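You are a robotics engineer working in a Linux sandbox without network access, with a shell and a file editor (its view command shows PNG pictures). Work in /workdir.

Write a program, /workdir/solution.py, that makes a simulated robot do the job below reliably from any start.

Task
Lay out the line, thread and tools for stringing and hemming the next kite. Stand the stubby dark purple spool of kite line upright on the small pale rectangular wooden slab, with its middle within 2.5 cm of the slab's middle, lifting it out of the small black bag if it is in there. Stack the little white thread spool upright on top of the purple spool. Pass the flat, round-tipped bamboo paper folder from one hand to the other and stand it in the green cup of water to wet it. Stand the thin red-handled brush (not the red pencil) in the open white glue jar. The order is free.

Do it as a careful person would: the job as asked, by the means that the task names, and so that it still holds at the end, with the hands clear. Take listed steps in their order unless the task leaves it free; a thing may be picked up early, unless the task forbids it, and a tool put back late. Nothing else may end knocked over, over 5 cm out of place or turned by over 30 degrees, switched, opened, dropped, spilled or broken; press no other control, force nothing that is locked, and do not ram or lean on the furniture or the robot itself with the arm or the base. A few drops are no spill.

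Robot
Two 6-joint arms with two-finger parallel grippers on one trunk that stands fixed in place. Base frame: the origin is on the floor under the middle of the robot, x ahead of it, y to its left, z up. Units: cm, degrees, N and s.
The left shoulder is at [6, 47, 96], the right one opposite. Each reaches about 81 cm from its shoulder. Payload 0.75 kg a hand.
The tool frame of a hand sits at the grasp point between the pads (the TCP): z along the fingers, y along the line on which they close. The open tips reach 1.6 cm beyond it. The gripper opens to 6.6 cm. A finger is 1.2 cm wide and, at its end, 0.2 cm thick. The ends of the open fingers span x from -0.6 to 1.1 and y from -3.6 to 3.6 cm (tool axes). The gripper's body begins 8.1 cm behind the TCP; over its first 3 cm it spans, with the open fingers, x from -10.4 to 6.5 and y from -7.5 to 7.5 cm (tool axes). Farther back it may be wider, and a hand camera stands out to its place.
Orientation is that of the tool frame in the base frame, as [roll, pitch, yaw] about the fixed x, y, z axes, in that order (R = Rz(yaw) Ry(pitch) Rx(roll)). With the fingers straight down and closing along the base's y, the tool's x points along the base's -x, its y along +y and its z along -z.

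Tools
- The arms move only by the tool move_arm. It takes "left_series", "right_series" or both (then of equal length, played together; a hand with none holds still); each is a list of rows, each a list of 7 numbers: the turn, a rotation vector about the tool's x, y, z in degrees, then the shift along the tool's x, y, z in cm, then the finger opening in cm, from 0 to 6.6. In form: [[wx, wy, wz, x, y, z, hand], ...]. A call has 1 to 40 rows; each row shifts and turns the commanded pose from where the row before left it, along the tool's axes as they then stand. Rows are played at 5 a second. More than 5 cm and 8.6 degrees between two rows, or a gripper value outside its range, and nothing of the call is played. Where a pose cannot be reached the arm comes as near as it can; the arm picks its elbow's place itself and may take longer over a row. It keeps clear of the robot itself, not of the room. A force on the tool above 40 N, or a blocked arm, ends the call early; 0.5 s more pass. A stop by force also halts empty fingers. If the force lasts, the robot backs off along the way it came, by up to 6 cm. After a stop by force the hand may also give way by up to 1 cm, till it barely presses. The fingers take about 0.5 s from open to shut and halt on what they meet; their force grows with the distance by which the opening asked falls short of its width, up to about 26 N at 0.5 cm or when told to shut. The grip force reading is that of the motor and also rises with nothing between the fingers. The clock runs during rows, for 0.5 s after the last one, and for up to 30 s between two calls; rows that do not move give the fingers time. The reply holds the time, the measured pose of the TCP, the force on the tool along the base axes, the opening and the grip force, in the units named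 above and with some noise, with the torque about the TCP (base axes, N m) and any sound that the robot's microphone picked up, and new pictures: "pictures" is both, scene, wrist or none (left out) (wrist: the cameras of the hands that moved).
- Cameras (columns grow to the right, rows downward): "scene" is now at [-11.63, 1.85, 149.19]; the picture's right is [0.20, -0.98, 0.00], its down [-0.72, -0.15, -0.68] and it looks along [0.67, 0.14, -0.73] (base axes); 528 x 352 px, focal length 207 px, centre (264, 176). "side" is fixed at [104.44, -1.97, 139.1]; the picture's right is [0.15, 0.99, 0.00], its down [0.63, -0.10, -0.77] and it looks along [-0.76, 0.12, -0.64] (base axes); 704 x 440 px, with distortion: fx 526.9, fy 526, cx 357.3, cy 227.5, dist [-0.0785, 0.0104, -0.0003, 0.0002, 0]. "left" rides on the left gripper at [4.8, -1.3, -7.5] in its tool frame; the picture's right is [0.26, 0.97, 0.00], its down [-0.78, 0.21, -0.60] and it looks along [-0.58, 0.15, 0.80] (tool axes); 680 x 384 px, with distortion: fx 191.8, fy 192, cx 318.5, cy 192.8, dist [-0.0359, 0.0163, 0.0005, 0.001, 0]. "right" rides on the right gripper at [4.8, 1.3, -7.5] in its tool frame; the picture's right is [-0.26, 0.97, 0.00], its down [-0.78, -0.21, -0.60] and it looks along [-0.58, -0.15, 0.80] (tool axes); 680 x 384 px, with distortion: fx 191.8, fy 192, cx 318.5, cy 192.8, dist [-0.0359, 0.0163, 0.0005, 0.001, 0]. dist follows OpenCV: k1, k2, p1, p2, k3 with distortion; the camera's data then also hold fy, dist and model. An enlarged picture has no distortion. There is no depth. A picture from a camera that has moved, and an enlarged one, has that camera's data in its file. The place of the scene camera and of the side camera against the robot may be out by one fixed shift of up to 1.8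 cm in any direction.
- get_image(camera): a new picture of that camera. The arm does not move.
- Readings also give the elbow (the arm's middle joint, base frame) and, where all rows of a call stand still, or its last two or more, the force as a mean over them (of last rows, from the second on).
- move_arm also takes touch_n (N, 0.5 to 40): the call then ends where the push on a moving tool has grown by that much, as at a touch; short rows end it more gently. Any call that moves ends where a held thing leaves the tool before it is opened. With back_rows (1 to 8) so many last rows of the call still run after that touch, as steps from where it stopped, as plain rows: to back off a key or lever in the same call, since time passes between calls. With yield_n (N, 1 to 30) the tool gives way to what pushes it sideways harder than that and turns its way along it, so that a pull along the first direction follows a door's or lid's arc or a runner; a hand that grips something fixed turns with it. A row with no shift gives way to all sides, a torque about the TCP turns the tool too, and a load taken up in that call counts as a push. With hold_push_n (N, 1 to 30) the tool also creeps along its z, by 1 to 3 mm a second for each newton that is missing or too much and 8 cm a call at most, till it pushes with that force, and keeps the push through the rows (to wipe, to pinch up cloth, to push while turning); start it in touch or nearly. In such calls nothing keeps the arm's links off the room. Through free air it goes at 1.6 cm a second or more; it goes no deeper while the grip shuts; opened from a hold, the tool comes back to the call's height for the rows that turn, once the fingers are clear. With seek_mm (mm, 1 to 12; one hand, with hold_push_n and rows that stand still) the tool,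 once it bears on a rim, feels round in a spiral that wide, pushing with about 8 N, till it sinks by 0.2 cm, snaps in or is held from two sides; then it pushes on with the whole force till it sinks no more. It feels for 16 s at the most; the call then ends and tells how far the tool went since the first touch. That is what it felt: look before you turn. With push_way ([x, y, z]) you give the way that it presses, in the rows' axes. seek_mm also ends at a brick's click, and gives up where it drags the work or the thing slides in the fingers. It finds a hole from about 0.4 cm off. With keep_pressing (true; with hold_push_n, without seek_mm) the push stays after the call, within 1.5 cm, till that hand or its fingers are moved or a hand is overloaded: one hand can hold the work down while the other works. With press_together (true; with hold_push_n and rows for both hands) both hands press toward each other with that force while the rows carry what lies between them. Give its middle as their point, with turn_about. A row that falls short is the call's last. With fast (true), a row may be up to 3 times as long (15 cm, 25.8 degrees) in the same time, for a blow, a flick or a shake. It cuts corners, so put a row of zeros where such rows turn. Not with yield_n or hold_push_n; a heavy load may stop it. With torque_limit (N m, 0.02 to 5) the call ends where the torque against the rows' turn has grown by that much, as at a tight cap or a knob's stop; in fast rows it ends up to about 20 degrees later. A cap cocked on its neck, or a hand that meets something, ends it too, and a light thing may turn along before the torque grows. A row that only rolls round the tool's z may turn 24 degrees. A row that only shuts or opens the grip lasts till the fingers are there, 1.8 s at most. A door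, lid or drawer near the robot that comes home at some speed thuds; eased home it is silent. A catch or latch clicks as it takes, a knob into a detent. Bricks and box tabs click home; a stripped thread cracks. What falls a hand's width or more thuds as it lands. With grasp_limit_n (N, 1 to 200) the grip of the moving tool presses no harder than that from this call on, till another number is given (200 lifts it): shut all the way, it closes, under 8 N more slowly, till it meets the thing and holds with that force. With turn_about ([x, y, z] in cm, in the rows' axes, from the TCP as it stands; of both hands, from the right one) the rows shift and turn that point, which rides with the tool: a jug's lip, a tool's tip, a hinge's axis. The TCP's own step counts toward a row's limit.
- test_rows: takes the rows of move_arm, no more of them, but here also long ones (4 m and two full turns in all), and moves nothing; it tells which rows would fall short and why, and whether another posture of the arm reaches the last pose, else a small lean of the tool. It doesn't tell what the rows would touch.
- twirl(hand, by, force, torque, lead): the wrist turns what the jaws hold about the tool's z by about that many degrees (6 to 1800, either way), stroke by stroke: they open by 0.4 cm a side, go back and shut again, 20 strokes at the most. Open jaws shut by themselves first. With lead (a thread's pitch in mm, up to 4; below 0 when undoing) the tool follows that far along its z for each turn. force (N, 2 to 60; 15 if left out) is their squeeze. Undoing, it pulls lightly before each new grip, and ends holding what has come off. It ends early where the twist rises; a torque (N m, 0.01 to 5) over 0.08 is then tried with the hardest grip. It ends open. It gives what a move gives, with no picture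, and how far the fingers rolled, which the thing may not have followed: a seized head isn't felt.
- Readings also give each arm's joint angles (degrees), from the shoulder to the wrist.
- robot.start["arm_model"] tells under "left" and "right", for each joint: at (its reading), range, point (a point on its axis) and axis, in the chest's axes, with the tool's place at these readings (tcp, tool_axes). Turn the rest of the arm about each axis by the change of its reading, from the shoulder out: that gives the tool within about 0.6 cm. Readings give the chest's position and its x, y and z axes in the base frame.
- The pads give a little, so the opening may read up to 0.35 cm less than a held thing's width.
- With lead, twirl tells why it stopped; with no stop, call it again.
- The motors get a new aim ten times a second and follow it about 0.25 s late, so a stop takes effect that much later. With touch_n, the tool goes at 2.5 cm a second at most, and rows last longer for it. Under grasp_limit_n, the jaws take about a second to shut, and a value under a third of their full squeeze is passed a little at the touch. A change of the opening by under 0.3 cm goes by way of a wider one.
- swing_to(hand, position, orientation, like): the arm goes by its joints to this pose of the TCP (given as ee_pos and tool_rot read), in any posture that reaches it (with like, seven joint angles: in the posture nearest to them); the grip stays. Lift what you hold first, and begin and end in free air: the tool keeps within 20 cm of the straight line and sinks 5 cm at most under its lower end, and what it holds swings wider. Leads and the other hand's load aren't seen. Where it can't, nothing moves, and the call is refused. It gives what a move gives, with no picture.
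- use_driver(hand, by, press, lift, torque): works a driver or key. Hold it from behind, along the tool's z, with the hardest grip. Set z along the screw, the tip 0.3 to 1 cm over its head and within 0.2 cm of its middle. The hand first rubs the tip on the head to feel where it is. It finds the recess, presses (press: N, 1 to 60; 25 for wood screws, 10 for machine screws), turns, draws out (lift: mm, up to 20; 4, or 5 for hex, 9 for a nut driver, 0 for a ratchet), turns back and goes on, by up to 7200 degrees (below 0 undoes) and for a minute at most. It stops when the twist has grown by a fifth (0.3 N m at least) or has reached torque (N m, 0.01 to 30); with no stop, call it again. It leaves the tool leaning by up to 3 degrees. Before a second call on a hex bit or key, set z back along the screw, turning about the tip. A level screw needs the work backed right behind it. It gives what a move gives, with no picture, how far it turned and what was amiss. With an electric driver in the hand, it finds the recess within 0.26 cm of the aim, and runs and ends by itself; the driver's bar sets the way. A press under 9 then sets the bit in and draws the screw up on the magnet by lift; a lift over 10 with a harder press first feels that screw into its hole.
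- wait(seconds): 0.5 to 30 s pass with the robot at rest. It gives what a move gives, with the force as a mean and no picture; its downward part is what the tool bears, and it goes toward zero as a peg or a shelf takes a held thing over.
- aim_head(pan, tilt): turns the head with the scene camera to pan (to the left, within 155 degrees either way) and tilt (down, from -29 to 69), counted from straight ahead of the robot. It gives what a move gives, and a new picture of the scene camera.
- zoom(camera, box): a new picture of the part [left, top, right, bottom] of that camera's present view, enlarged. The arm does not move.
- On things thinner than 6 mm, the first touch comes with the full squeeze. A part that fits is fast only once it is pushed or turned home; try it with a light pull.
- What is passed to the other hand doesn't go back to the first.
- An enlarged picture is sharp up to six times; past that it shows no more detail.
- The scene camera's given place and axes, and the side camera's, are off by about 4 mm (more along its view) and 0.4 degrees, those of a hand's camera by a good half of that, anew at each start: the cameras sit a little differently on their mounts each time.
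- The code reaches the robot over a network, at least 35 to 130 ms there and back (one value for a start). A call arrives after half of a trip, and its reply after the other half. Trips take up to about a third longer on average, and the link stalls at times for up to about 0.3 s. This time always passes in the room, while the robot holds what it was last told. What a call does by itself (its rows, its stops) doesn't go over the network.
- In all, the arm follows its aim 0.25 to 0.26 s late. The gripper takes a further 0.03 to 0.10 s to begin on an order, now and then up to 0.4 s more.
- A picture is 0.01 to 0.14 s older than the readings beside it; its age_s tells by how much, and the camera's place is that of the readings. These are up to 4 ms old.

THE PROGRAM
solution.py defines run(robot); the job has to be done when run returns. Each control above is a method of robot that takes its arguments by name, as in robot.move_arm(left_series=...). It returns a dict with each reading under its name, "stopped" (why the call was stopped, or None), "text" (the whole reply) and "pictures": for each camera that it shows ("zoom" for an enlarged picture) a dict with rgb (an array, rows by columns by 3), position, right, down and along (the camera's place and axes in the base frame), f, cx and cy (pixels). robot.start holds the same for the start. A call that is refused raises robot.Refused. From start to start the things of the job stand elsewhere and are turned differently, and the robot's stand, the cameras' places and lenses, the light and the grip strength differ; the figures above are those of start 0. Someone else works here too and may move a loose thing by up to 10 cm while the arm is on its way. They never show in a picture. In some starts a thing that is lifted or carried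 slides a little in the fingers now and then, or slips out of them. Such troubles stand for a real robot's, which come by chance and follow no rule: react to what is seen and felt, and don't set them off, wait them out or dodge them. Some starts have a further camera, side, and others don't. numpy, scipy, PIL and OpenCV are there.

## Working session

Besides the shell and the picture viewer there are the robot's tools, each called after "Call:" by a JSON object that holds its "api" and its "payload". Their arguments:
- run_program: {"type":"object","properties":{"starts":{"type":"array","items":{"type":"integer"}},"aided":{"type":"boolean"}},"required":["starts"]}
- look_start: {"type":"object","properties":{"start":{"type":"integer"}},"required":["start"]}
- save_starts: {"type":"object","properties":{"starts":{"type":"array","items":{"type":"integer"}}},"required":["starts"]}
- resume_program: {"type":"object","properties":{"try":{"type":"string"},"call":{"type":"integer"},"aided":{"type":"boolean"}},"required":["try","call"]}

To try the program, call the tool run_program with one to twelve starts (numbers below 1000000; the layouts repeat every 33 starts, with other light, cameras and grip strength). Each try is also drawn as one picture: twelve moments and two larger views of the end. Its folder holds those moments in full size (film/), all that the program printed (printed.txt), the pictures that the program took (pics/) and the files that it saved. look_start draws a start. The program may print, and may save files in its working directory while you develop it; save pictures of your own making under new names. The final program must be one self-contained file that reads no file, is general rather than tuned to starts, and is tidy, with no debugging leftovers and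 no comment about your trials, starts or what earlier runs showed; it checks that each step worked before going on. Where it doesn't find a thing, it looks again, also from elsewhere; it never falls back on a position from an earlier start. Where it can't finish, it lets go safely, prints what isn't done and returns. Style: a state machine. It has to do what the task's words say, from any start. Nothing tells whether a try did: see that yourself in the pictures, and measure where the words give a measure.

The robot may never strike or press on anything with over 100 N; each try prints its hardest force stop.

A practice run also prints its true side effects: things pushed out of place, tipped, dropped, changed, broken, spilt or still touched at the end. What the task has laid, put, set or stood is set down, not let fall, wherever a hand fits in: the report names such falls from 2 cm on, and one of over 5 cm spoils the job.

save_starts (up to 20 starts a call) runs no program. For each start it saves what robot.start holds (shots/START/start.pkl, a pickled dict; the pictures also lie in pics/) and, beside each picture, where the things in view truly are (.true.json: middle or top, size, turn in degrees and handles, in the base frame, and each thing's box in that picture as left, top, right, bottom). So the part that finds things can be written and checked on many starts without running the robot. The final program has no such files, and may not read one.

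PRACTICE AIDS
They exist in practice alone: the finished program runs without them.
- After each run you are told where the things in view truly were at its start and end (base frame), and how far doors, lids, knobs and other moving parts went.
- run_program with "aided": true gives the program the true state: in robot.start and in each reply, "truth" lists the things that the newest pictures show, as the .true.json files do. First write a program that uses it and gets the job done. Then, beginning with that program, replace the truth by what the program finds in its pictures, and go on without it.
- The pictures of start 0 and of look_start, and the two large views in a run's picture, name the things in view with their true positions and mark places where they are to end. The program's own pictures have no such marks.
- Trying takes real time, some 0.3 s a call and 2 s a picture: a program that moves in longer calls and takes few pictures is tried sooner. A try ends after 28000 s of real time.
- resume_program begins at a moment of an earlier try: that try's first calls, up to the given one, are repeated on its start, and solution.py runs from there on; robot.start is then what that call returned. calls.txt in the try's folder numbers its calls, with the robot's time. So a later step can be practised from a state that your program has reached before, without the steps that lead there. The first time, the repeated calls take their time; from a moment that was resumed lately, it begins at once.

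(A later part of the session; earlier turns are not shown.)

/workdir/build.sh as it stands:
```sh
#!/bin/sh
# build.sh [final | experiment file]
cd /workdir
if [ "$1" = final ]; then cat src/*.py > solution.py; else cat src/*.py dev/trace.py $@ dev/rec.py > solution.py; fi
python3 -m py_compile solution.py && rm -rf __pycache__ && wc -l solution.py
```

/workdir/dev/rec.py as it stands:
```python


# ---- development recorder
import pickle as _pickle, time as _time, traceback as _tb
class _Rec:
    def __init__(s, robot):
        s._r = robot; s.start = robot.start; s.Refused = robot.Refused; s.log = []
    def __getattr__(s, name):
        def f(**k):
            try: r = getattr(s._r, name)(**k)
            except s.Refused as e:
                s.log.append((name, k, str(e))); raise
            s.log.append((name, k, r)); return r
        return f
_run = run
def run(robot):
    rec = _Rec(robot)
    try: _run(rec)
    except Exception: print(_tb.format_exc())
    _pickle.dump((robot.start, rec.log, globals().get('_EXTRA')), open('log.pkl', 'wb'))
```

```bash
cd /workdir && grep -n "class Bag" -A 110 src/50_things.py | head -150; cat dev/exp_bag.py dev/exp_gap.py dev/quiet.py
```

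```text
207:class Bag:
208-    """The limp black bag, known by an oval round its waist."""
209-
210-    RADIUS, WAIST = 6.2, 2.5
211-
212-    def __init__(self, rig):
213-        self.rig = rig
214-        self.rim = self.place = self.home = None
215-
216-    def chart(self, views, hiding):
217-        """A map of the table: above zero where the bag shows, below where not, zero where hidden."""
218-        points, dark, clear = self.rig.table.points + self.WAIST * Z, 0, 1e-3
219-        for view in views:
220-            pixels = view.project(points)
221-            shown = sample(view.without(hiding), pixels) / view.pixel_size(points.mean((0, 1)))
222-            dark += shown * sample(np.max([view.mask("black"), view.mask("dark"), view.mask("grey") / 2], 0), pixels)
223-            clear += shown
224-        return np.float32((dark / clear - 0.45) * (clear > 0.1))
225-
226-    def locate(self, views, hiding):
227-        """Finds the oval on the table that holds the most of the bag's colour and the least of any other."""
228-        table, chart = self.rig.table, self.chart(views, hiding)
229-        rough = cv2.filter2D(np.where(table.top, chart, chart.min()), -1, disc(self.RADIUS / table.CELL))
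230-        middle = table.points[np.unravel_index(rough.argmax(), rough.shape)]
231-        near = length(table.points - middle) < 1.8 * self.RADIUS
232-
233-        def radii(ovals, ways):
234-            x, y = ways[..., 0], ways[..., 1]
235-            return self.RADIUS + ovals[..., 2:3] * x * x + ovals[..., 3:4] * y * y + ovals[..., 4:] * x * y
236-
237-        def content(ovals):
238-            offsets = table.points[near] - middle - ovals[:, None, :2] @ [X, Y]
239-            inside = np.clip(radii(ovals, unit(offsets)) - length(offsets) + 0.5, 0, 1)
240-            return inside @ chart[near] - 4 * (ovals[:, 2:] ** 4).sum(1)
241-
242-        best, ring = climb(content, [1, 1, 0.7, 0.7, 0.7]), level(circle(10))
243-        if content(best[None])[0] > 60:
244-            self.place = middle + np.r_[best[:2], self.WAIST]
245-            self.rim = self.place + radii(best, ring)[:, None] * ring
246-            self.home = self.place if self.home is None else self.home
247-
248-    def stirred(self, before, after):
249-        """Whether it has moved between two charts."""
250-        near = self.gap(self.rig.table.points) < 7
251-        return dilate(erode(near & (before * after < -0.08), 1), 1).sum() > 4 + 0.025 * (near & (after > 0)).sum()
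252-
253-    def astray(self):
254-        return self.rim is not None and length(self.place - self.home) > 2.5
255-
256-    def gap(self, points):
257-        """How far points lie outside it; below zero within it."""
258-        if self.rim is None:
259-            return np.full(points.shape[:-1], np.inf)
260-        normals = unit(np.cross(np.roll(self.rim, -1, 0) - np.roll(self.rim, 1, 0), Z))
261-        return ((points - self.place) @ normals.T - ((self.rim - self.place) * normals).sum(1)).max(-1)
262-
263-    def touches(self, thing):
264-        """Whether a spool is in it or against it."""
265-        return not thing.is_stick and self.gap(thing.place) < thing.half[0] + 0.5
266-
267-    def holds(self, thing):
268-        return self.touches(thing) and self.gap(thing.place) < -0.8
269-
270-
271-class Bench:
272-    """Where the things on the table were last seen."""
273-
274-    def __init__(self, rig):
275-        self.rig = rig
276-        self.things = make_things()
277-        self.slab, self.cup, self.jar, self.purple, self.white, self.folder, self.brush = self.things
278-        self.vessels = {self.folder: self.cup, self.brush: self.jar}
279-        self.bag = Bag(rig)
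280-
281-    def support(self, points, border=0.0):
282-        """The height of the table or the slab at these points."""
283-        if self.slab.pose is None:
284-            return np.full(len(points), TABLE)
285-        over = (np.abs(apply(inv(self.slab.pose), points)) < self.slab.half + border)[:, :2].all(-1)
286-        return np.where(over, self.slab.top[2], TABLE)
287-
288-    def ground(self, thing, reach):
289-        """The points on which a thing may rest, within some reach of where it was."""
290-        points = self.rig.table.points[self.rig.table.top]
291-        if thing is not self.slab:
292-            points[:, 2] = self.support(points)
293-        if thing is self.white and self.purple.seen and self.purple.stands:
294-            points = np.vstack([points, self.purple.top + lattice(*[np.arange(-1.6, 1.7, 0.4)] * 2, [0])])
295-        return points if thing.pose is None else points[length((points - thing.place)[:, :2]) < reach]
296-
297-    def in_vessel(self, stick, views, bar):
298-        """The fit of a stick that leans in its vessel, scored so that a match at the bar just counts."""
299-        poses = stick.leaning(self.vessels[stick])
300-        match, at = stick.upper_end().best_of(views, poses, [0.2, 0.2, 0.2, 0.03, 0.03, 0.1], sifting=3)
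301-        return match + stick.least - bar, at
302-
303-    def sightings(self, thing, views, reach):
304-        """Fits of a thing in turn: where it was, fallen on a rim, at rest anywhere, in its vessel."""
305-        known = thing.pose is not None
306-        put_in = known and thing.is_stick and thing.stands
307-        if known:
308-            yield self.in_vessel(thing, views, 0.32) if put_in else thing.fit(views, thing.pose, thing.sliding)
309-        for vessel in self.vessels.values():
310-            if known and thing.is_stick and vessel.seen and len(views) > 1:
311-                match, at = thing.best_of(views, thing.on_rim(views[0], vessel), [0.3] * 3 + [0.03] * 3, sifting=3)
312-                yield match - 0.1, at
313-        for view in views:
314-            yield thing.best_of(sorted(views, key=lambda other: other is not view),
315-                                thing.resting(view, self.ground(thing, reach)), thing.sliding)
316-        if known and not put_in and thing.is_stick and self.vessels[thing].seen:
317-            yield self.in_vessel(thing, views, 0.45)


_init = Worker.__init__
def _i2(self, r):
    _init(self, r); self.steps = self.steps[2:3]
Worker.__init__ = _i2

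def _gap(self, r, *a):
    b = _W[0].bench
    if b.purple.seen and self.rim is not None and _TRUE:
        d = b.purple.place - self.place
        t = np.subtract(_TRUE['line spool']['centre'], _TRUE['small open bag']['centre'])
        if length(t) < 13: print('gap %.1f off %s true %s' % (self.gap(b.purple.place), d[:2].round(1), t[:2].round(1)), end='; ')
_wrap(Bag, 'locate', None, _gap)
for _n in ('unbag', 'unsnag', 'return_bag'): _wrap(Worker, _n, lambda self, n=_n: print(n, end='; '))


def _fin(self, *a):
    if not _TRUE: return
    T = {k: _TRUE[v] for k, v in zip('slab cup jar purple white folder brush'.split(), _TN.values())}
    def rel(a, b): return '%s %s t%d' % (a, np.round(np.subtract(T[a]['centre'], T[b]['centre']), 1).tolist(), T[a]['tilt'])
    print('|'.join(rel(*p) for p in (('purple', 'slab'), ('white', 'purple'), ('folder', 'cup'), ('brush', 'jar'))[:len(self.steps)]),
          'bag', np.round(_TRUE['small open bag']['centre'] - _BAG0[0], 1).tolist(), 'tries', [s.tries for s in self.steps], self.bag_pushes)
    try:
        self.rig.call('aim_head', pan=150.0, tilt=-25.0)
        for arm, s in zip(self.arms, (1, -1)):
            self.rig.swing(arm, pose(hand_turn(s * 40 * DEG, 70 * DEG), [42, s * 62, 116]))
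            self.rig.swing(arm, pose(hand_turn(s * 80 * DEG, 100 * DEG), [20, s * 95, 125]))
    except Setback as e: _t(e)
_wrap(Worker, 'finish', None, _fin)
```

```bash
cd /workdir && cat src/60_plan.py
```

```text
# ---------------------------------------------------------------- planning

HOVER = 7.0  # how far above a grip the hand stops to look
RETREAT = 7.0  # how far a hand draws back from what it has let go


def gap_to(points, poses, corners):
    """For each pose of a convex body: about how far it stays from the nearest of the points."""
    faces = np.unique(ConvexHull(corners).equations.round(3), axis=0)
    heights = np.float32(faces @ inv(poses)).reshape(-1, 4) @ np.float32(np.c_[points, np.ones(len(points))].T)
    return heights.reshape(len(poses), len(faces), len(points)).max(1).min(1)


def room_for(corners, poses, obstacles):
    """The same, with the table as a further obstacle."""
    return np.minimum(gap_to(obstacles, poses, corners), apply(poses, corners)[..., 2].min(-1) - TABLE)


def hand_room(poses, opening, obstacles):
    """The room around a hand. Only its fingers may come near things and down to the table."""
    parts = hand_parts(opening)
    return np.min([gap_to(obstacles, poses, part) for part in parts[:2]]
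                  + [room_for(part, poses, obstacles) - 0.5 for part in parts[2:]], 0)


def effort(arm, poses, ways, opening, obstacles):
    """A cost for each tool pose, with its ways in and out; infinite where it can't be taken."""
    stations = [poses] + [shifted(poses, way) for way in ways]
    slack = np.min([arm.slack(station) for station in stations], 0)
    cost, fit = np.full(len(poses), np.inf), slack > 1.5
    room = np.min([hand_room(station[fit], opening, obstacles) for station in stations], 0)
    tilt = np.arccos(np.clip(-poses[fit, 2, 2], -1, 1))
    cost[fit] = np.where(room > 0.1, 6 / (slack[fit] + 3) + 0.5 / (np.abs(room) + 0.3) + 0.4 * tilt ** 2, np.inf)
    return cost


@dataclass
class Places:
    """Poses to which a thing may be brought, the ways back from them, and their own costs."""

    poses: np.ndarray
    ways: np.ndarray
    costs: np.ndarray


@dataclass
class Choice:
    """A tool pose, or a thing's pose with the way back from it, and what it costs."""

    cost: float = np.inf
    pose: np.ndarray = None
    way: np.ndarray = None

    def __bool__(self):
        return bool(np.isfinite(self.cost))


class Planner:
    """Chooses grips, places and ways that are within reach and clear of everything else."""

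    # The second hand takes the folder's square end, in line with it and by its flat faces.
    END_GRIPS = pose(about(Z, [90 * DEG, -90 * DEG]) @ about(X, 180 * DEG), 5.75 * Z) @ pose(place=-PAD_MIDDLE * X)

    def __init__(self, bench):
        self.bench = bench
        self.snagged = []  # the lines on which the jaws closed when the bag came along

    def pick_opening(self, thing):
        return thing.width + (0.8 if self.bench.bag.touches(thing) else 1.7)

    def hover_opening(self, thing, hover):
        """Wide open fingers leave the camera the best view, where there is room for them."""
        room = hand_room(shifted(hover, [0 * Z, -2 * Z]), OPEN, self.bench.obstacles(thing, False))
        return OPEN if room.min() > 1 else self.pick_opening(thing)

    @staticmethod
    def release_opening(thing):
        return min(OPEN, thing.width + 2.2)

    @staticmethod
    def way_out(thing, tools):
        """A stick is left by drawing straight back, a spool by rising."""
        return -RETREAT * tools[..., :3, 2] if thing.is_stick else RETREAT * Z

    def grips(self, arm, thing, holds):
        """Tool poses that take a thing at these places along its axis, and their costs."""
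        headings = circle(15) if thing.stands and not thing.is_stick else bearing(thing.pose[:3, 2]) + circle(180)
        cants = np.radians([0, -12, 12] if thing.is_stick else [0])  # to lean sideways, off a vessel
        heading, tilt, cant, hold = combinations(headings, np.arange(-40, 57, 8) * DEG, cants, holds)
        turns = rot(level(heading) * cant[:, None]) @ hand_turn(heading, tilt)
        points = apply(thing.pose, np.outer(hold, Z))
        bag, by_bag = self.bench.bag, self.bench.bag.touches(thing)
        under = np.minimum(0.6 if by_bag else 1.3, points[:, 2] - self.bench.support(points, thing.width / 2 + 0.8))
        under -= 0.55 * np.abs(np.sin(tilt)) + thing.width / 2 * np.abs(np.sin(cant))
        pads = PAD_MIDDLE * X + np.outer(FINGERTIP - under / np.cos(tilt), Z)
        poses = pose(turns, points) @ pose(place=-pads)
        ways = [HOVER / 2 * Z, HOVER * Z]
        costs = effort(arm, poses, ways, self.pick_opening(thing), self.bench.obstacles(thing, not by_bag))
        costs += (0.2 if thing.is_stick else 1.2) * tilt ** 2 + 4 * np.abs(cant) + 0.05 * np.abs(hold - holds[0])
        if by_bag:
            side = -1 if bag.holds(thing) else 1  # both fingers belong on the spool's side of the wall
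            for finger in (-1, 1):
                costs += 1.5 * np.exp(-0.5 * side * bag.gap(points + finger * turns[..., 1] * thing.half[0]))
            costs += 0.6 * np.maximum(turns[:, 0, 0], 0)  # so that the hand's motor doesn't hide the bag
            costs[(np.abs(tilt) > 25 * DEG) & (bag.holds(thing) and not thing.stands)] = np.inf
            for jaws in self.snagged:
                costs += 1.5 * (turns[..., 1] @ jaws) ** 8
        return poses, costs

    def poking(self, arm, tips, headings, opening, ways, ignored=None):
        """The best tool pose that brings the fingertips to a point by the bag, and on by these ways."""
        heading, veer, tilt = combinations(headings, np.arange(-30, 31, 15) * DEG, np.arange(-40, 41, 10) * DEG)
        poses = pose(hand_turn(heading + veer, tilt), tips) @ pose(place=[-PAD_MIDDLE, 0, -FINGERTIP])
        costs = effort(arm, poses, ways, opening, self.bench.obstacles(ignored, False)) + 3 * veer ** 2 + 2 * tilt ** 2
        return Choice(costs.min(), poses[costs.argmin()])

    def goals(self, thing, target):
        """Where a thing may end: a stick slightly aslant in its vessel, a spool upright on top."""
        if thing.is_stick:
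            toward, lean, spin = combinations(circle(30), [11 * DEG, 19 * DEG], circle(30))
            turns = about(Z, toward) @ about(Y, lean) @ about(Z, spin + toward / 2)
            poses = thing.sunk(target, turns, np.full(len(turns), target.half[0] - 2.05), 0.75)
            to_mouth = target.top - apply(poses, [-thing.half[2] * Z])[:, 0]
            return Places(poses, 1.3 * to_mouth, 2 * (lean - 11 * DEG))
        yaw, flip = combinations(circle(15), circle(180))
        poses = pose(about(Z, yaw) @ about(X, flip), target.top + Z * (thing.half[2] + 0.05))
        return Places(poses, np.tile(3 * Z, (len(poses), 1)), np.zeros(len(poses)))

    def spare_places(self, arm, thing):
        """Free places on the table, from which a lying thing is easy to stand up."""
        points, obstacles = self.bench.rig.table.roomy, self.bench.obstacles(thing)
        index, veer, spin = combinations(np.arange(0, len(points), len(points) // 40 + 1), circle(45), circle(180))
        reach = points[index] - arm.shoulder
        upright = thing.stands and not thing.is_stick
        turns = about(Z, veer) @ about(X, spin) if upright else lying(bearing(-reach) + veer) @ about(Z, spin)
        poses = pose(turns, points[index] + Z * (thing.half[2 if upright else 0] + 0.1))
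        room = gap_to(obstacles, poses, lattice(*np.outer(thing.half, [-1, 1])))
        costs = np.abs(length(reach[:, :2]) - 52) / 8 + (0 if upright else 3 * (1 - np.cos(veer)))
        return Places(poses, np.tile(4 * Z, (len(poses), 1)), np.where(room > 2.5, costs, np.inf))

    def meetings(self, giver, taker):
        """Where the folder may be held out for the other hand to take it."""
        folder, obstacles = self.bench.folder, self.bench.obstacles(self.bench.folder)
        x, y, z, veer, slope, spin = combinations([-5, 2, 9], [-12, -3, 6], [9, 13, 19], [-25 * DEG, 0, 25 * DEG],
                                                  [35 * DEG, 50 * DEG], circle(180))
        turns = about(Z, bearing(taker.shoulder - giver.shoulder) + veer) @ about(Y, 90 * DEG - slope) @ about(Z, spin)
        poses = pose(turns, np.c_[self.bench.rig.table.roomy[:, 0].min() + 12 + x, y, TABLE + z])
        costs = np.min([self.taking_effort(taker, poses @ grip) for grip in self.END_GRIPS], 0) + 0.05 * z
        room = room_for(lattice(*np.outer(folder.half, [-1, 1])), poses, obstacles)
        standing = np.array([thing.place for thing in self.bench.things[1:] if thing.seen and thing.stands])
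        costs += 3 / (length((poses[:, None, :3, 3] - standing)[..., :2]).min(1) + 1)
        return Places(poses, np.zeros((len(poses), 3)), np.where(room > 2, costs, np.inf))

    def taking_effort(self, taker, tools):
        return effort(taker, tools, [-RETREAT * tools[:, :3, 2]], OPEN, self.bench.obstacles(self.bench.folder))

    def room_between_hands(self, tool):
        """How far a hand that holds the folder so, in its frame, stays from the taking hand."""
        points = np.vstack([filled(part, 2) for part in hand_parts(self.release_opening(self.bench.folder))])
        return np.min([gap_to(points, inv(tool) @ grip, part) for grip in self.END_GRIPS for part in hand_parts(4)], 0)

    def placing(self, arm, thing, grip, places):
        """The best of the places for a thing that sits in the tool frame at `grip`."""
        usable = np.flatnonzero(np.isfinite(places.costs))
        tools, ways = places.poses[usable] @ inv(grip), places.ways[usable]
        if not len(usable):
            return Choice()
        costs = places.costs[usable] + effort(arm, tools, [ways, self.way_out(thing, tools)],
                                              self.release_opening(thing), self.bench.obstacles(thing))
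        sight = unit(tools[:, :3, 3] - self.bench.rig.head["position"])
        costs += 2.5 * np.maximum((tools[:, :3, 2] * sight)[:, :2].sum(1), 0) ** 2  # such a hand blocks the view
        if thing.is_stick:  # seen edge on, a swivel between the fingers would not show
            costs += 0.4 * (np.abs((tools[:, :3, 1] * sight).sum(1)) < 0.35)
        return Choice(costs.min(), places.poses[usable][costs.argmin()], ways[costs.argmin()])

    def picking(self, arm, thing, holds, places, to_pass=False):
        """The best grip by which a thing can be both taken and brought to one of the places."""
        poses, costs = self.grips(arm, thing, holds)
        if to_pass:
            room = self.room_between_hands(inv(thing.pose) @ poses)
            costs += np.where(room > 1.5, 2 / np.maximum(room, 1.5), np.inf)
        best = Choice()
        for i in np.argsort(costs):
            if costs[i] + places.costs.min() + 0.4 >= best.cost:
                break
            cost = costs[i] + self.placing(arm, thing, inv(poses[i]) @ thing.pose, places).cost
            if cost < best.cost:
                best = Choice(cost, poses[i])
        return best

    def way(self, arm, target, opening, load=None, grip=None):
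        """Stops on the lowest way to a target that keeps the hand and its load well clear."""
        obstacles, start, ways = self.bench.obstacles(load), arm.pose, []
        for height in np.arange(min(start[2, 3], target[2, 3]), max(start[2, 3], target[2, 3], 98) + 6, 3):
            stops = [shifted(end, Z * (height - end[2, 3])) for end in (start, target) if end[2, 3] < height] + [target]
            poses = route(arm, stops)
            room = hand_room(poses, opening, obstacles)
            room = np.minimum(room, poses[:, 2, 3] - FINGERTIP - TABLE)
            if load:
                room = np.minimum(room, room_for(lattice(*np.outer(load.half, [-1, 1])), poses @ grip, obstacles))
            from_ends = np.minimum(*[length((poses - end)[:, :2, 3]) + length((poses - end)[:, :3, :3]).sum(1) * 4
                                     for end in (start, target)])
            lack = np.max(np.minimum(2.5, min(room[0], room[-1]) - 0.3 + from_ends) - room)
            ways.append((max(lack, 0) + 0.3 * max(0, -arm.slack(poses).min()), stops))
            if ways[-1][0] == 0:
                break
        return min(ways, key=lambda entry: entry[0])[1]
```

```bash
cd /workdir; ls runs | tail -20
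```

```text
031_start428
032_start428
033_start428
034_start429
034_start430
034_start431
034_start432
034_start433
034_start434
034_start435
034_start436
034_start437
034_start438
034_start439
035_start439
036_start406
036_start421
036_start439
036_start472
036_start505
```

Call:
{"api": "look_start", "payload": {"start": 25}}

```text
clock: 0.0
left_ee_pos: [34.08, 9.67, 103.58]
left_tool_rot: [179.4, -0.4, 180.0]
left_ft_force: [-0.2, 0.9, 0.6]
left_wrist_torque: [-0.04, -0.03, 0.0]
left_gripper_width: 6.6
left_gripper_force: 0.1
left_joint angles: [53.1, 22.6, 0.0, 63.2, -0.1, 94.9, 53.0]
left_elbow: [16.19, 33.41, 121.4]
right_ee_pos: [36.89, -19.79, 103.21]
right_tool_rot: [-179.6, -0.4, 180.0]
right_ft_force: [0.4, -0.3, -0.8]
right_wrist_torque: [0.02, 0.02, 0.03]
right_gripper_width: 6.6
right_gripper_force: 0.2
right_joint angles: [41.4, 10.7, 0.0, 81.6, 0.0, 88.4, 41.4]
right_elbow: [14.61, -39.4, 124.39]
chest position: [-0.01, 0.0, 95.99]
chest axes: [[1.0, 0.0, 0.0], [0.0, 1.0, 0.0], [0.0, 0.0, 1.0]]
head pan, tilt: [16.5, 54.1]
pictures: runs/037_start25/pics/000_scene.png, runs/037_start25/pics/000_right.png, runs/037_start25/pics/000_left.png, runs/037_start25/pics/000_side.png
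```

View /workdir/runs/037_start25/pics/000_side.png

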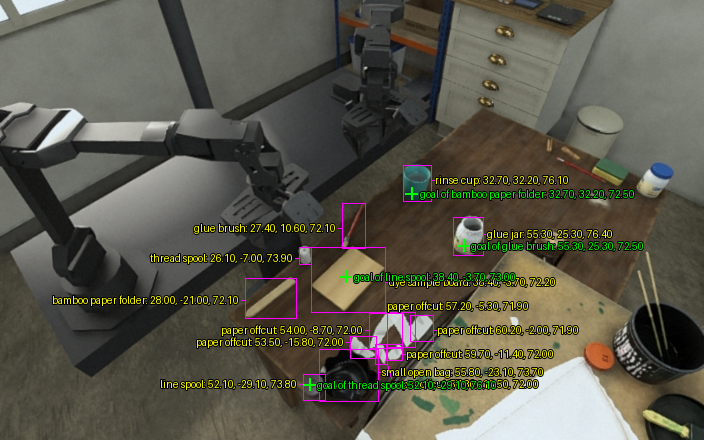

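```bash
cd /workdir && grep -E "BAG|stirred|poke|==" runs/036_start421/trace.txt | head -60; cat dev/trace.py
```

```text
  0 == START None None cpu 1
  9 == SURVEY None None cpu 5
 15 == SEARCH None None cpu 10
 24 == CHOOSE None None cpu 11
 24 == PICK purple spool right cpu 11
 33 == UNBAG purple spool right cpu 12
 34   move right 1 [ 50.57 -28.86  82.28] tilt 8 cant -0 head 60 err [-0.18 -0.08 -0.61] slack 35 HELD [-0.15 -0.05 -0.09] 1/0 BAG [-0.70  0.10  2.80]
 36   move right 1 [ 50.57 -25.36  82.78] tilt 8 cant -0 head 60 err [-0.05 -0.10 -0.07] slack 34 HELD [-0.12 -0.03 -0.05] 0/0 BAG [-0.70  3.50  3.50]
 37   stirred True 38.4 [-0.70  3.50  3.50]
 38   move right 1 [ 50.57 -28.86  82.78] tilt 8 cant -0 head 60 err [ 0.01  0.05 -0.23] slack 36 HELD [-0.18 -0.03  0.00] 0/0 BAG [-0.60  0.10  3.40]
 39   stirred True 35.68 [-0.60  0.10  3.40]
 40   move right 1 [ 50.57 -28.86  75.78] tilt 8 cant -0 head 60 err [ 0.12 -0.04  0.15] slack 29 HELD [-0.07 -0.06  0.06] 0/0 BAG [-0.40  0.20  0.00]
 42 == UNSNAG purple spool right cpu 12
 44   poke right 0.30 tilt 0 cant 0 head 148
 46   move right 1 [ 50.42 -28.85  75.05] tilt 0 cant 0 head 148 err [-0.07 -0.04  0.08] slack 25  BAG [-0.80 -0.20  0.10]
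 48   move right 1 [ 50.38 -28.92  82.11] tilt 0 cant 0 head 148 err [-0.05  0.02 -0.23] slack 32  BAG [-0.50 -0.20  0.00]
 48 == SURVEY purple spool right cpu 13
 55 == CHOOSE purple spool right cpu 14
 55 == PICK purple spool right cpu 14
 64 == UNBAG purple spool right cpu 15
 65   move right 1 [ 50.51 -29.49  82.59] tilt 0 cant 0 head -75 err [-0.11  0.07 -0.33] slack 32 HELD [-0.18  0.04  0.12] 1/1 BAG [-1.40  0.00  3.30]
 67   move right 1 [ 50.51 -25.99  83.09] tilt 0 cant 0 head -75 err [ 0.11 -0.04 -0.05] slack 31 HELD [-0.18  0.00  0.10] 0/0 BAG [-1.20  3.40  4.10]
 68   stirred True 46.56 [-1.20  3.40  4.10]
 69   move right 1 [ 50.51 -29.49  83.09] tilt 0 cant 0 head -75 err [ 0.04  0.03 -0.17] slack 33 HELD [-0.14 -0.02  0.08] 0/0 BAG [-1.30  0.00  4.00]
 70   stirred True 38.88 [-1.30  0.00  4.00]
 71   move right 1 [ 50.51 -29.49  76.09] tilt 0 cant 0 head -75 err [ 0.09 -0.07  0.16] slack 26 HELD [-0.24 -0.00  0.21] 0/0 BAG [-1.10 -0.20 -2.70]
 73   move right 1 [ 50.58 -29.55  83.22] tilt 0 cant 0 head -76 err [-0.10 -0.01 -0.32] slack 33  BAG [-1.20  0.00 -2.40]
 73 == UNSNAG purple spool right cpu 16
 75   poke right 0.29 tilt 0 cant 0 head 146
 79 == SURVEY purple spool right cpu 16
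 86 == CHOOSE purple spool right cpu 18
 86 == PICK purple spool right cpu 18
 95 == UNBAG purple spool right cpu 19
 99   stirred False 0.0 [-1.10  0.10 -2.50]
 99 == PLACE purple spool right cpu 19
108 == SURVEY purple spool right cpu 20
115 == CHOOSE purple spool right cpu 22
115 == FINISH purple spool right cpu 22


# ---- development trace
import time as _time
_TR = [open('trace.txt', 'w', buffering=1)]
_N = [0]; _LAST = [0]; _EXTRA = []
np.set_printoptions(precision=2, suppress=True, linewidth=200, floatmode='fixed')
def _t(*a): print('%3d' % _N[0], *a, file=_TR[0])
def _wrap(cls, name, before=None, after=None):
    f = getattr(cls, name)
    def g(self, *a, **k):
        m = before(self, *a, **k) if before else None
        r = f(self, *a, **k)
        if after: after(self, r, m, *a, **k)
        return r
    setattr(cls, name, g)
def _count(self, *a, **k): _N[0] += 1
_TRUE = {}; _W = [None]; _FR = []; _BAG0 = []
_TN = dict(zip(['slab', 'cup', 'glue jar', 'purple spool', 'white spool', 'paper folder', 'brush'], ['dye sample board', 'rinse cup', 'glue jar', 'line spool', 'thread spool', 'bamboo paper folder', 'glue brush']))
def _true(th):
    if not _FR:
        ok = [t for t in _W[0].bench.things if t.seen and _TN[t.name] in _TRUE and length(t.place - _TRUE[_TN[t.name]]['centre']) < 3.5]
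        _FR.append(np.polyfit([complex(*_TRUE[_TN[t.name]]['centre'][:2]) for t in ok], [complex(*t.place[:2]) for t in ok], 1))
    t = _TRUE[_TN[th.name]]; c = np.polyval(_FR[0], complex(*t['centre'][:2]))
    return np.array([c.real, c.imag, t['centre'][2]]), t
def _held():
    w = _W[0]
    if not _TRUE or w is None or not w.bench.slab.seen: return ''
    _true(w.bench.slab); b = _TRUE.get('small open bag'); o = ''
    if b:
        if not _BAG0: _BAG0.append(np.array(b['centre']))
        if length(b['centre'] - _BAG0[-1]) > .25: _BAG0.append(np.array(b['centre'])); o = ' BAG %s' % (b['centre'] - _BAG0[0])
    if w.grip is None: return o
    th = w.step.thing; P = w.arm.pose @ w.grip; c, t = _true(th)
    a = (np.arcsin if th.is_stick else np.arccos)(min(1, abs(P[2, 2]))) / DEG
    return 'HELD %s %.0f/%d' % ((c - P[:3, 3]) @ w.arm.pose[:3, :3], a, t['tilt']) + o
_wrap(Worker, '__init__', lambda self, r: _W.__setitem__(0, self))
def _called(self, r, m, c, **k):
    for t in r.get('truth', []): _TRUE[t['name']] = t
    if r.get('stopped'): _t('STOP', r['stopped'])
    for l in r.get('text', '').split('\n'):
        if 'sound' in l.lower() or 'heard' in l.lower(): _t('SOUND', l[:150])
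_wrap(Rig, 'call', _count, _called)
for _s in State: _wrap(Worker, _s.name.lower(), lambda self, n=_s.name: _t('==', n, self.step and self.step.thing.name, self.arm and self.arm.side, 'cpu %.0f' % _time.process_time()))
_bf = best_fit
def best_fit(f):
    r = _bf(f); _LAST[0] = r[0]; return r
def _desc(P): return '%s ax%s' % (P[:3, 3], P[:3, 2])
_wrap(Bench, 'locate', lambda self, th, *a, **k: th.pose, lambda self, r, m, th, views, *a, **k: (
    _t('  loc', th.name, r, '%.2f' % _LAST[0], _desc(th.pose) if r else '', 'd%.2f' % length(th.place - m[:3, 3]) if r and m is not None else ''),
    _EXTRA.append(('loc', _N[0], th.name, th.pose, _LAST[0]))))
_wrap(Worker, 'refit_grip', lambda self, v: self.grip, lambda self, r, m, v: (
    _t('  refit %.2f' % _LAST[0], difference(self.grip, m) * [1, 1, 1, 57, 57, 57], 'w', self.arm.opening, _held()), _EXTRA.append(('refit', _N[0], self.step.thing.name, self.arm.pose, m, self.grip, _true(self.step.thing) if _TRUE else None)),
    _EXTRA.append(('loc', _N[0], self.step.thing.name, self.arm.pose @ self.grip, _LAST[0]))))
_wrap(Arm, 'learn', lambda self, *a: self.pose, lambda self, r, m, c, cov: _t('  learn', self.side, difference(self.pose, m) * [1, 1, 1, 57, 57, 57], 'res %.2f sd %.2f' % (length(difference(c @ inv(self.camera), self.pose)[:3]), np.sqrt(np.trace(cov[:3, :3])))))
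def _ht(P): return 'tilt %.0f cant %.0f head %.0f' % (np.arccos(min(1, -P[2, 2])) / DEG, np.arcsin(P[2, 1]) / DEG, bearing(-P[:3, 0] + P[:3, 2] * 0) / DEG)
_wrap(Rig, 'move', None, lambda self, r, m, arm, stops, *a, **k: _t('  move', arm.side, len(stops), stops[-1][:3, 3], _ht(stops[-1]), 'err', difference(arm.pose, stops[-1])[:3], 'slack %.0f' % arm.slack(arm.pose), _held()))
_wrap(Rig, 'grip', None, lambda self, r, m, arm, *o: _t('  grip', arm.side, arm.opening))
_wrap(Planner, 'picking', None, lambda self, r, m, arm, th, *a: _t('  plan', th.name, arm.side, '%.2f' % r.cost, (_ht(r.pose) + ' hold %.1f' % (inv(th.pose) @ r.pose)[2, 3]) if r else ''))
_wrap(Bag, 'locate', None, lambda self, r, *a: _t('  bag', self.place, self.rim is not None and self.place - self.home))
_wrap(Bag, 'stirred', None, lambda self, r, m, a, b: _t('  stirred', r, dilate(erode(a * b < -0.08, 1), 1).sum() * .16, _TRUE and _TRUE['small open bag']['centre'] - _BAG0[0]))
_wrap(Planner, 'poking', None, lambda self, r, m, arm, *a: _t('  poke', arm.side, '%.2f' % r.cost, _ht(r.pose) if r else ''))
def _viewed(self, v, m, *a, **k): _EXTRA.append(('view', _N[0], v.pose, np.packbits(v.clear > .5), v.wood, v.rgb.shape))
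_wrap(Rig, 'hand_view', None, _viewed); _wrap(Rig, 'scene_view', None, _viewed)
_print = print
def print(*a, **k):
    _print(*a, **k)
    if 'file' not in k: _t('PRINT', *a)
```

```bash
cd /workdir && for f in $(grep -l "UNBAG" runs/*/trace.txt); do s=${f#*start}; s=${s%%/*}; r=${f#runs/}; r=${r%%_*}; echo "L$((s%33)) $r/$s unbag=$(grep -c '== UNBAG' $f) unsnag=$(grep -c '== UNSNAG' $f) last=$(grep -o 'BAG \[.*\]' $f | tail -1)"; done | sort -V | awk '{split($2,a,"/"); if (a[1]+0>=19) print}' | grep -v "unbag=1 unsnag=0"; echo; for f in $(grep -l "UNBAG" runs/*/trace.txt); do s=${f#*start}; s=${s%%/*}; echo "L$((s%33))"; done | sort -V | uniq -c | tr '\n' ' '
```

```text
L7 019/304 unbag=4 unsnag=3 last=BAG [ 0.00 -1.30 -0.20]
L10 035/439 unbag=1 unsnag=1 last=BAG [-10.20  12.80   0.40]
L10 036/406 unbag=1 unsnag=1 last=BAG [-1.00 -1.90 -0.50]
L10 036/439 unbag=2 unsnag=1 last=BAG [ 0.20  1.80 -0.10]
L25 036/421 unbag=3 unsnag=2 last=BAG [-1.20  0.00 -2.40]

      1 L0       1 L1       2 L2       2 L4       3 L6       5 L7       1 L8       5 L9      10 L10       1 L11       1 L13       1 L15       1 L16       1 L17       3 L18       1 L19       2 L20       4 L21       1 L22       5 L23       3 L24       5 L25       1 L26       1 L27       1 L28       1 L29       1 L30       2 L32 
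```

```bash
cd /workdir && ./build.sh dev/exp_bag.py dev/exp_gap.py dev/quiet.py
```

```text
1830 solution.py
```

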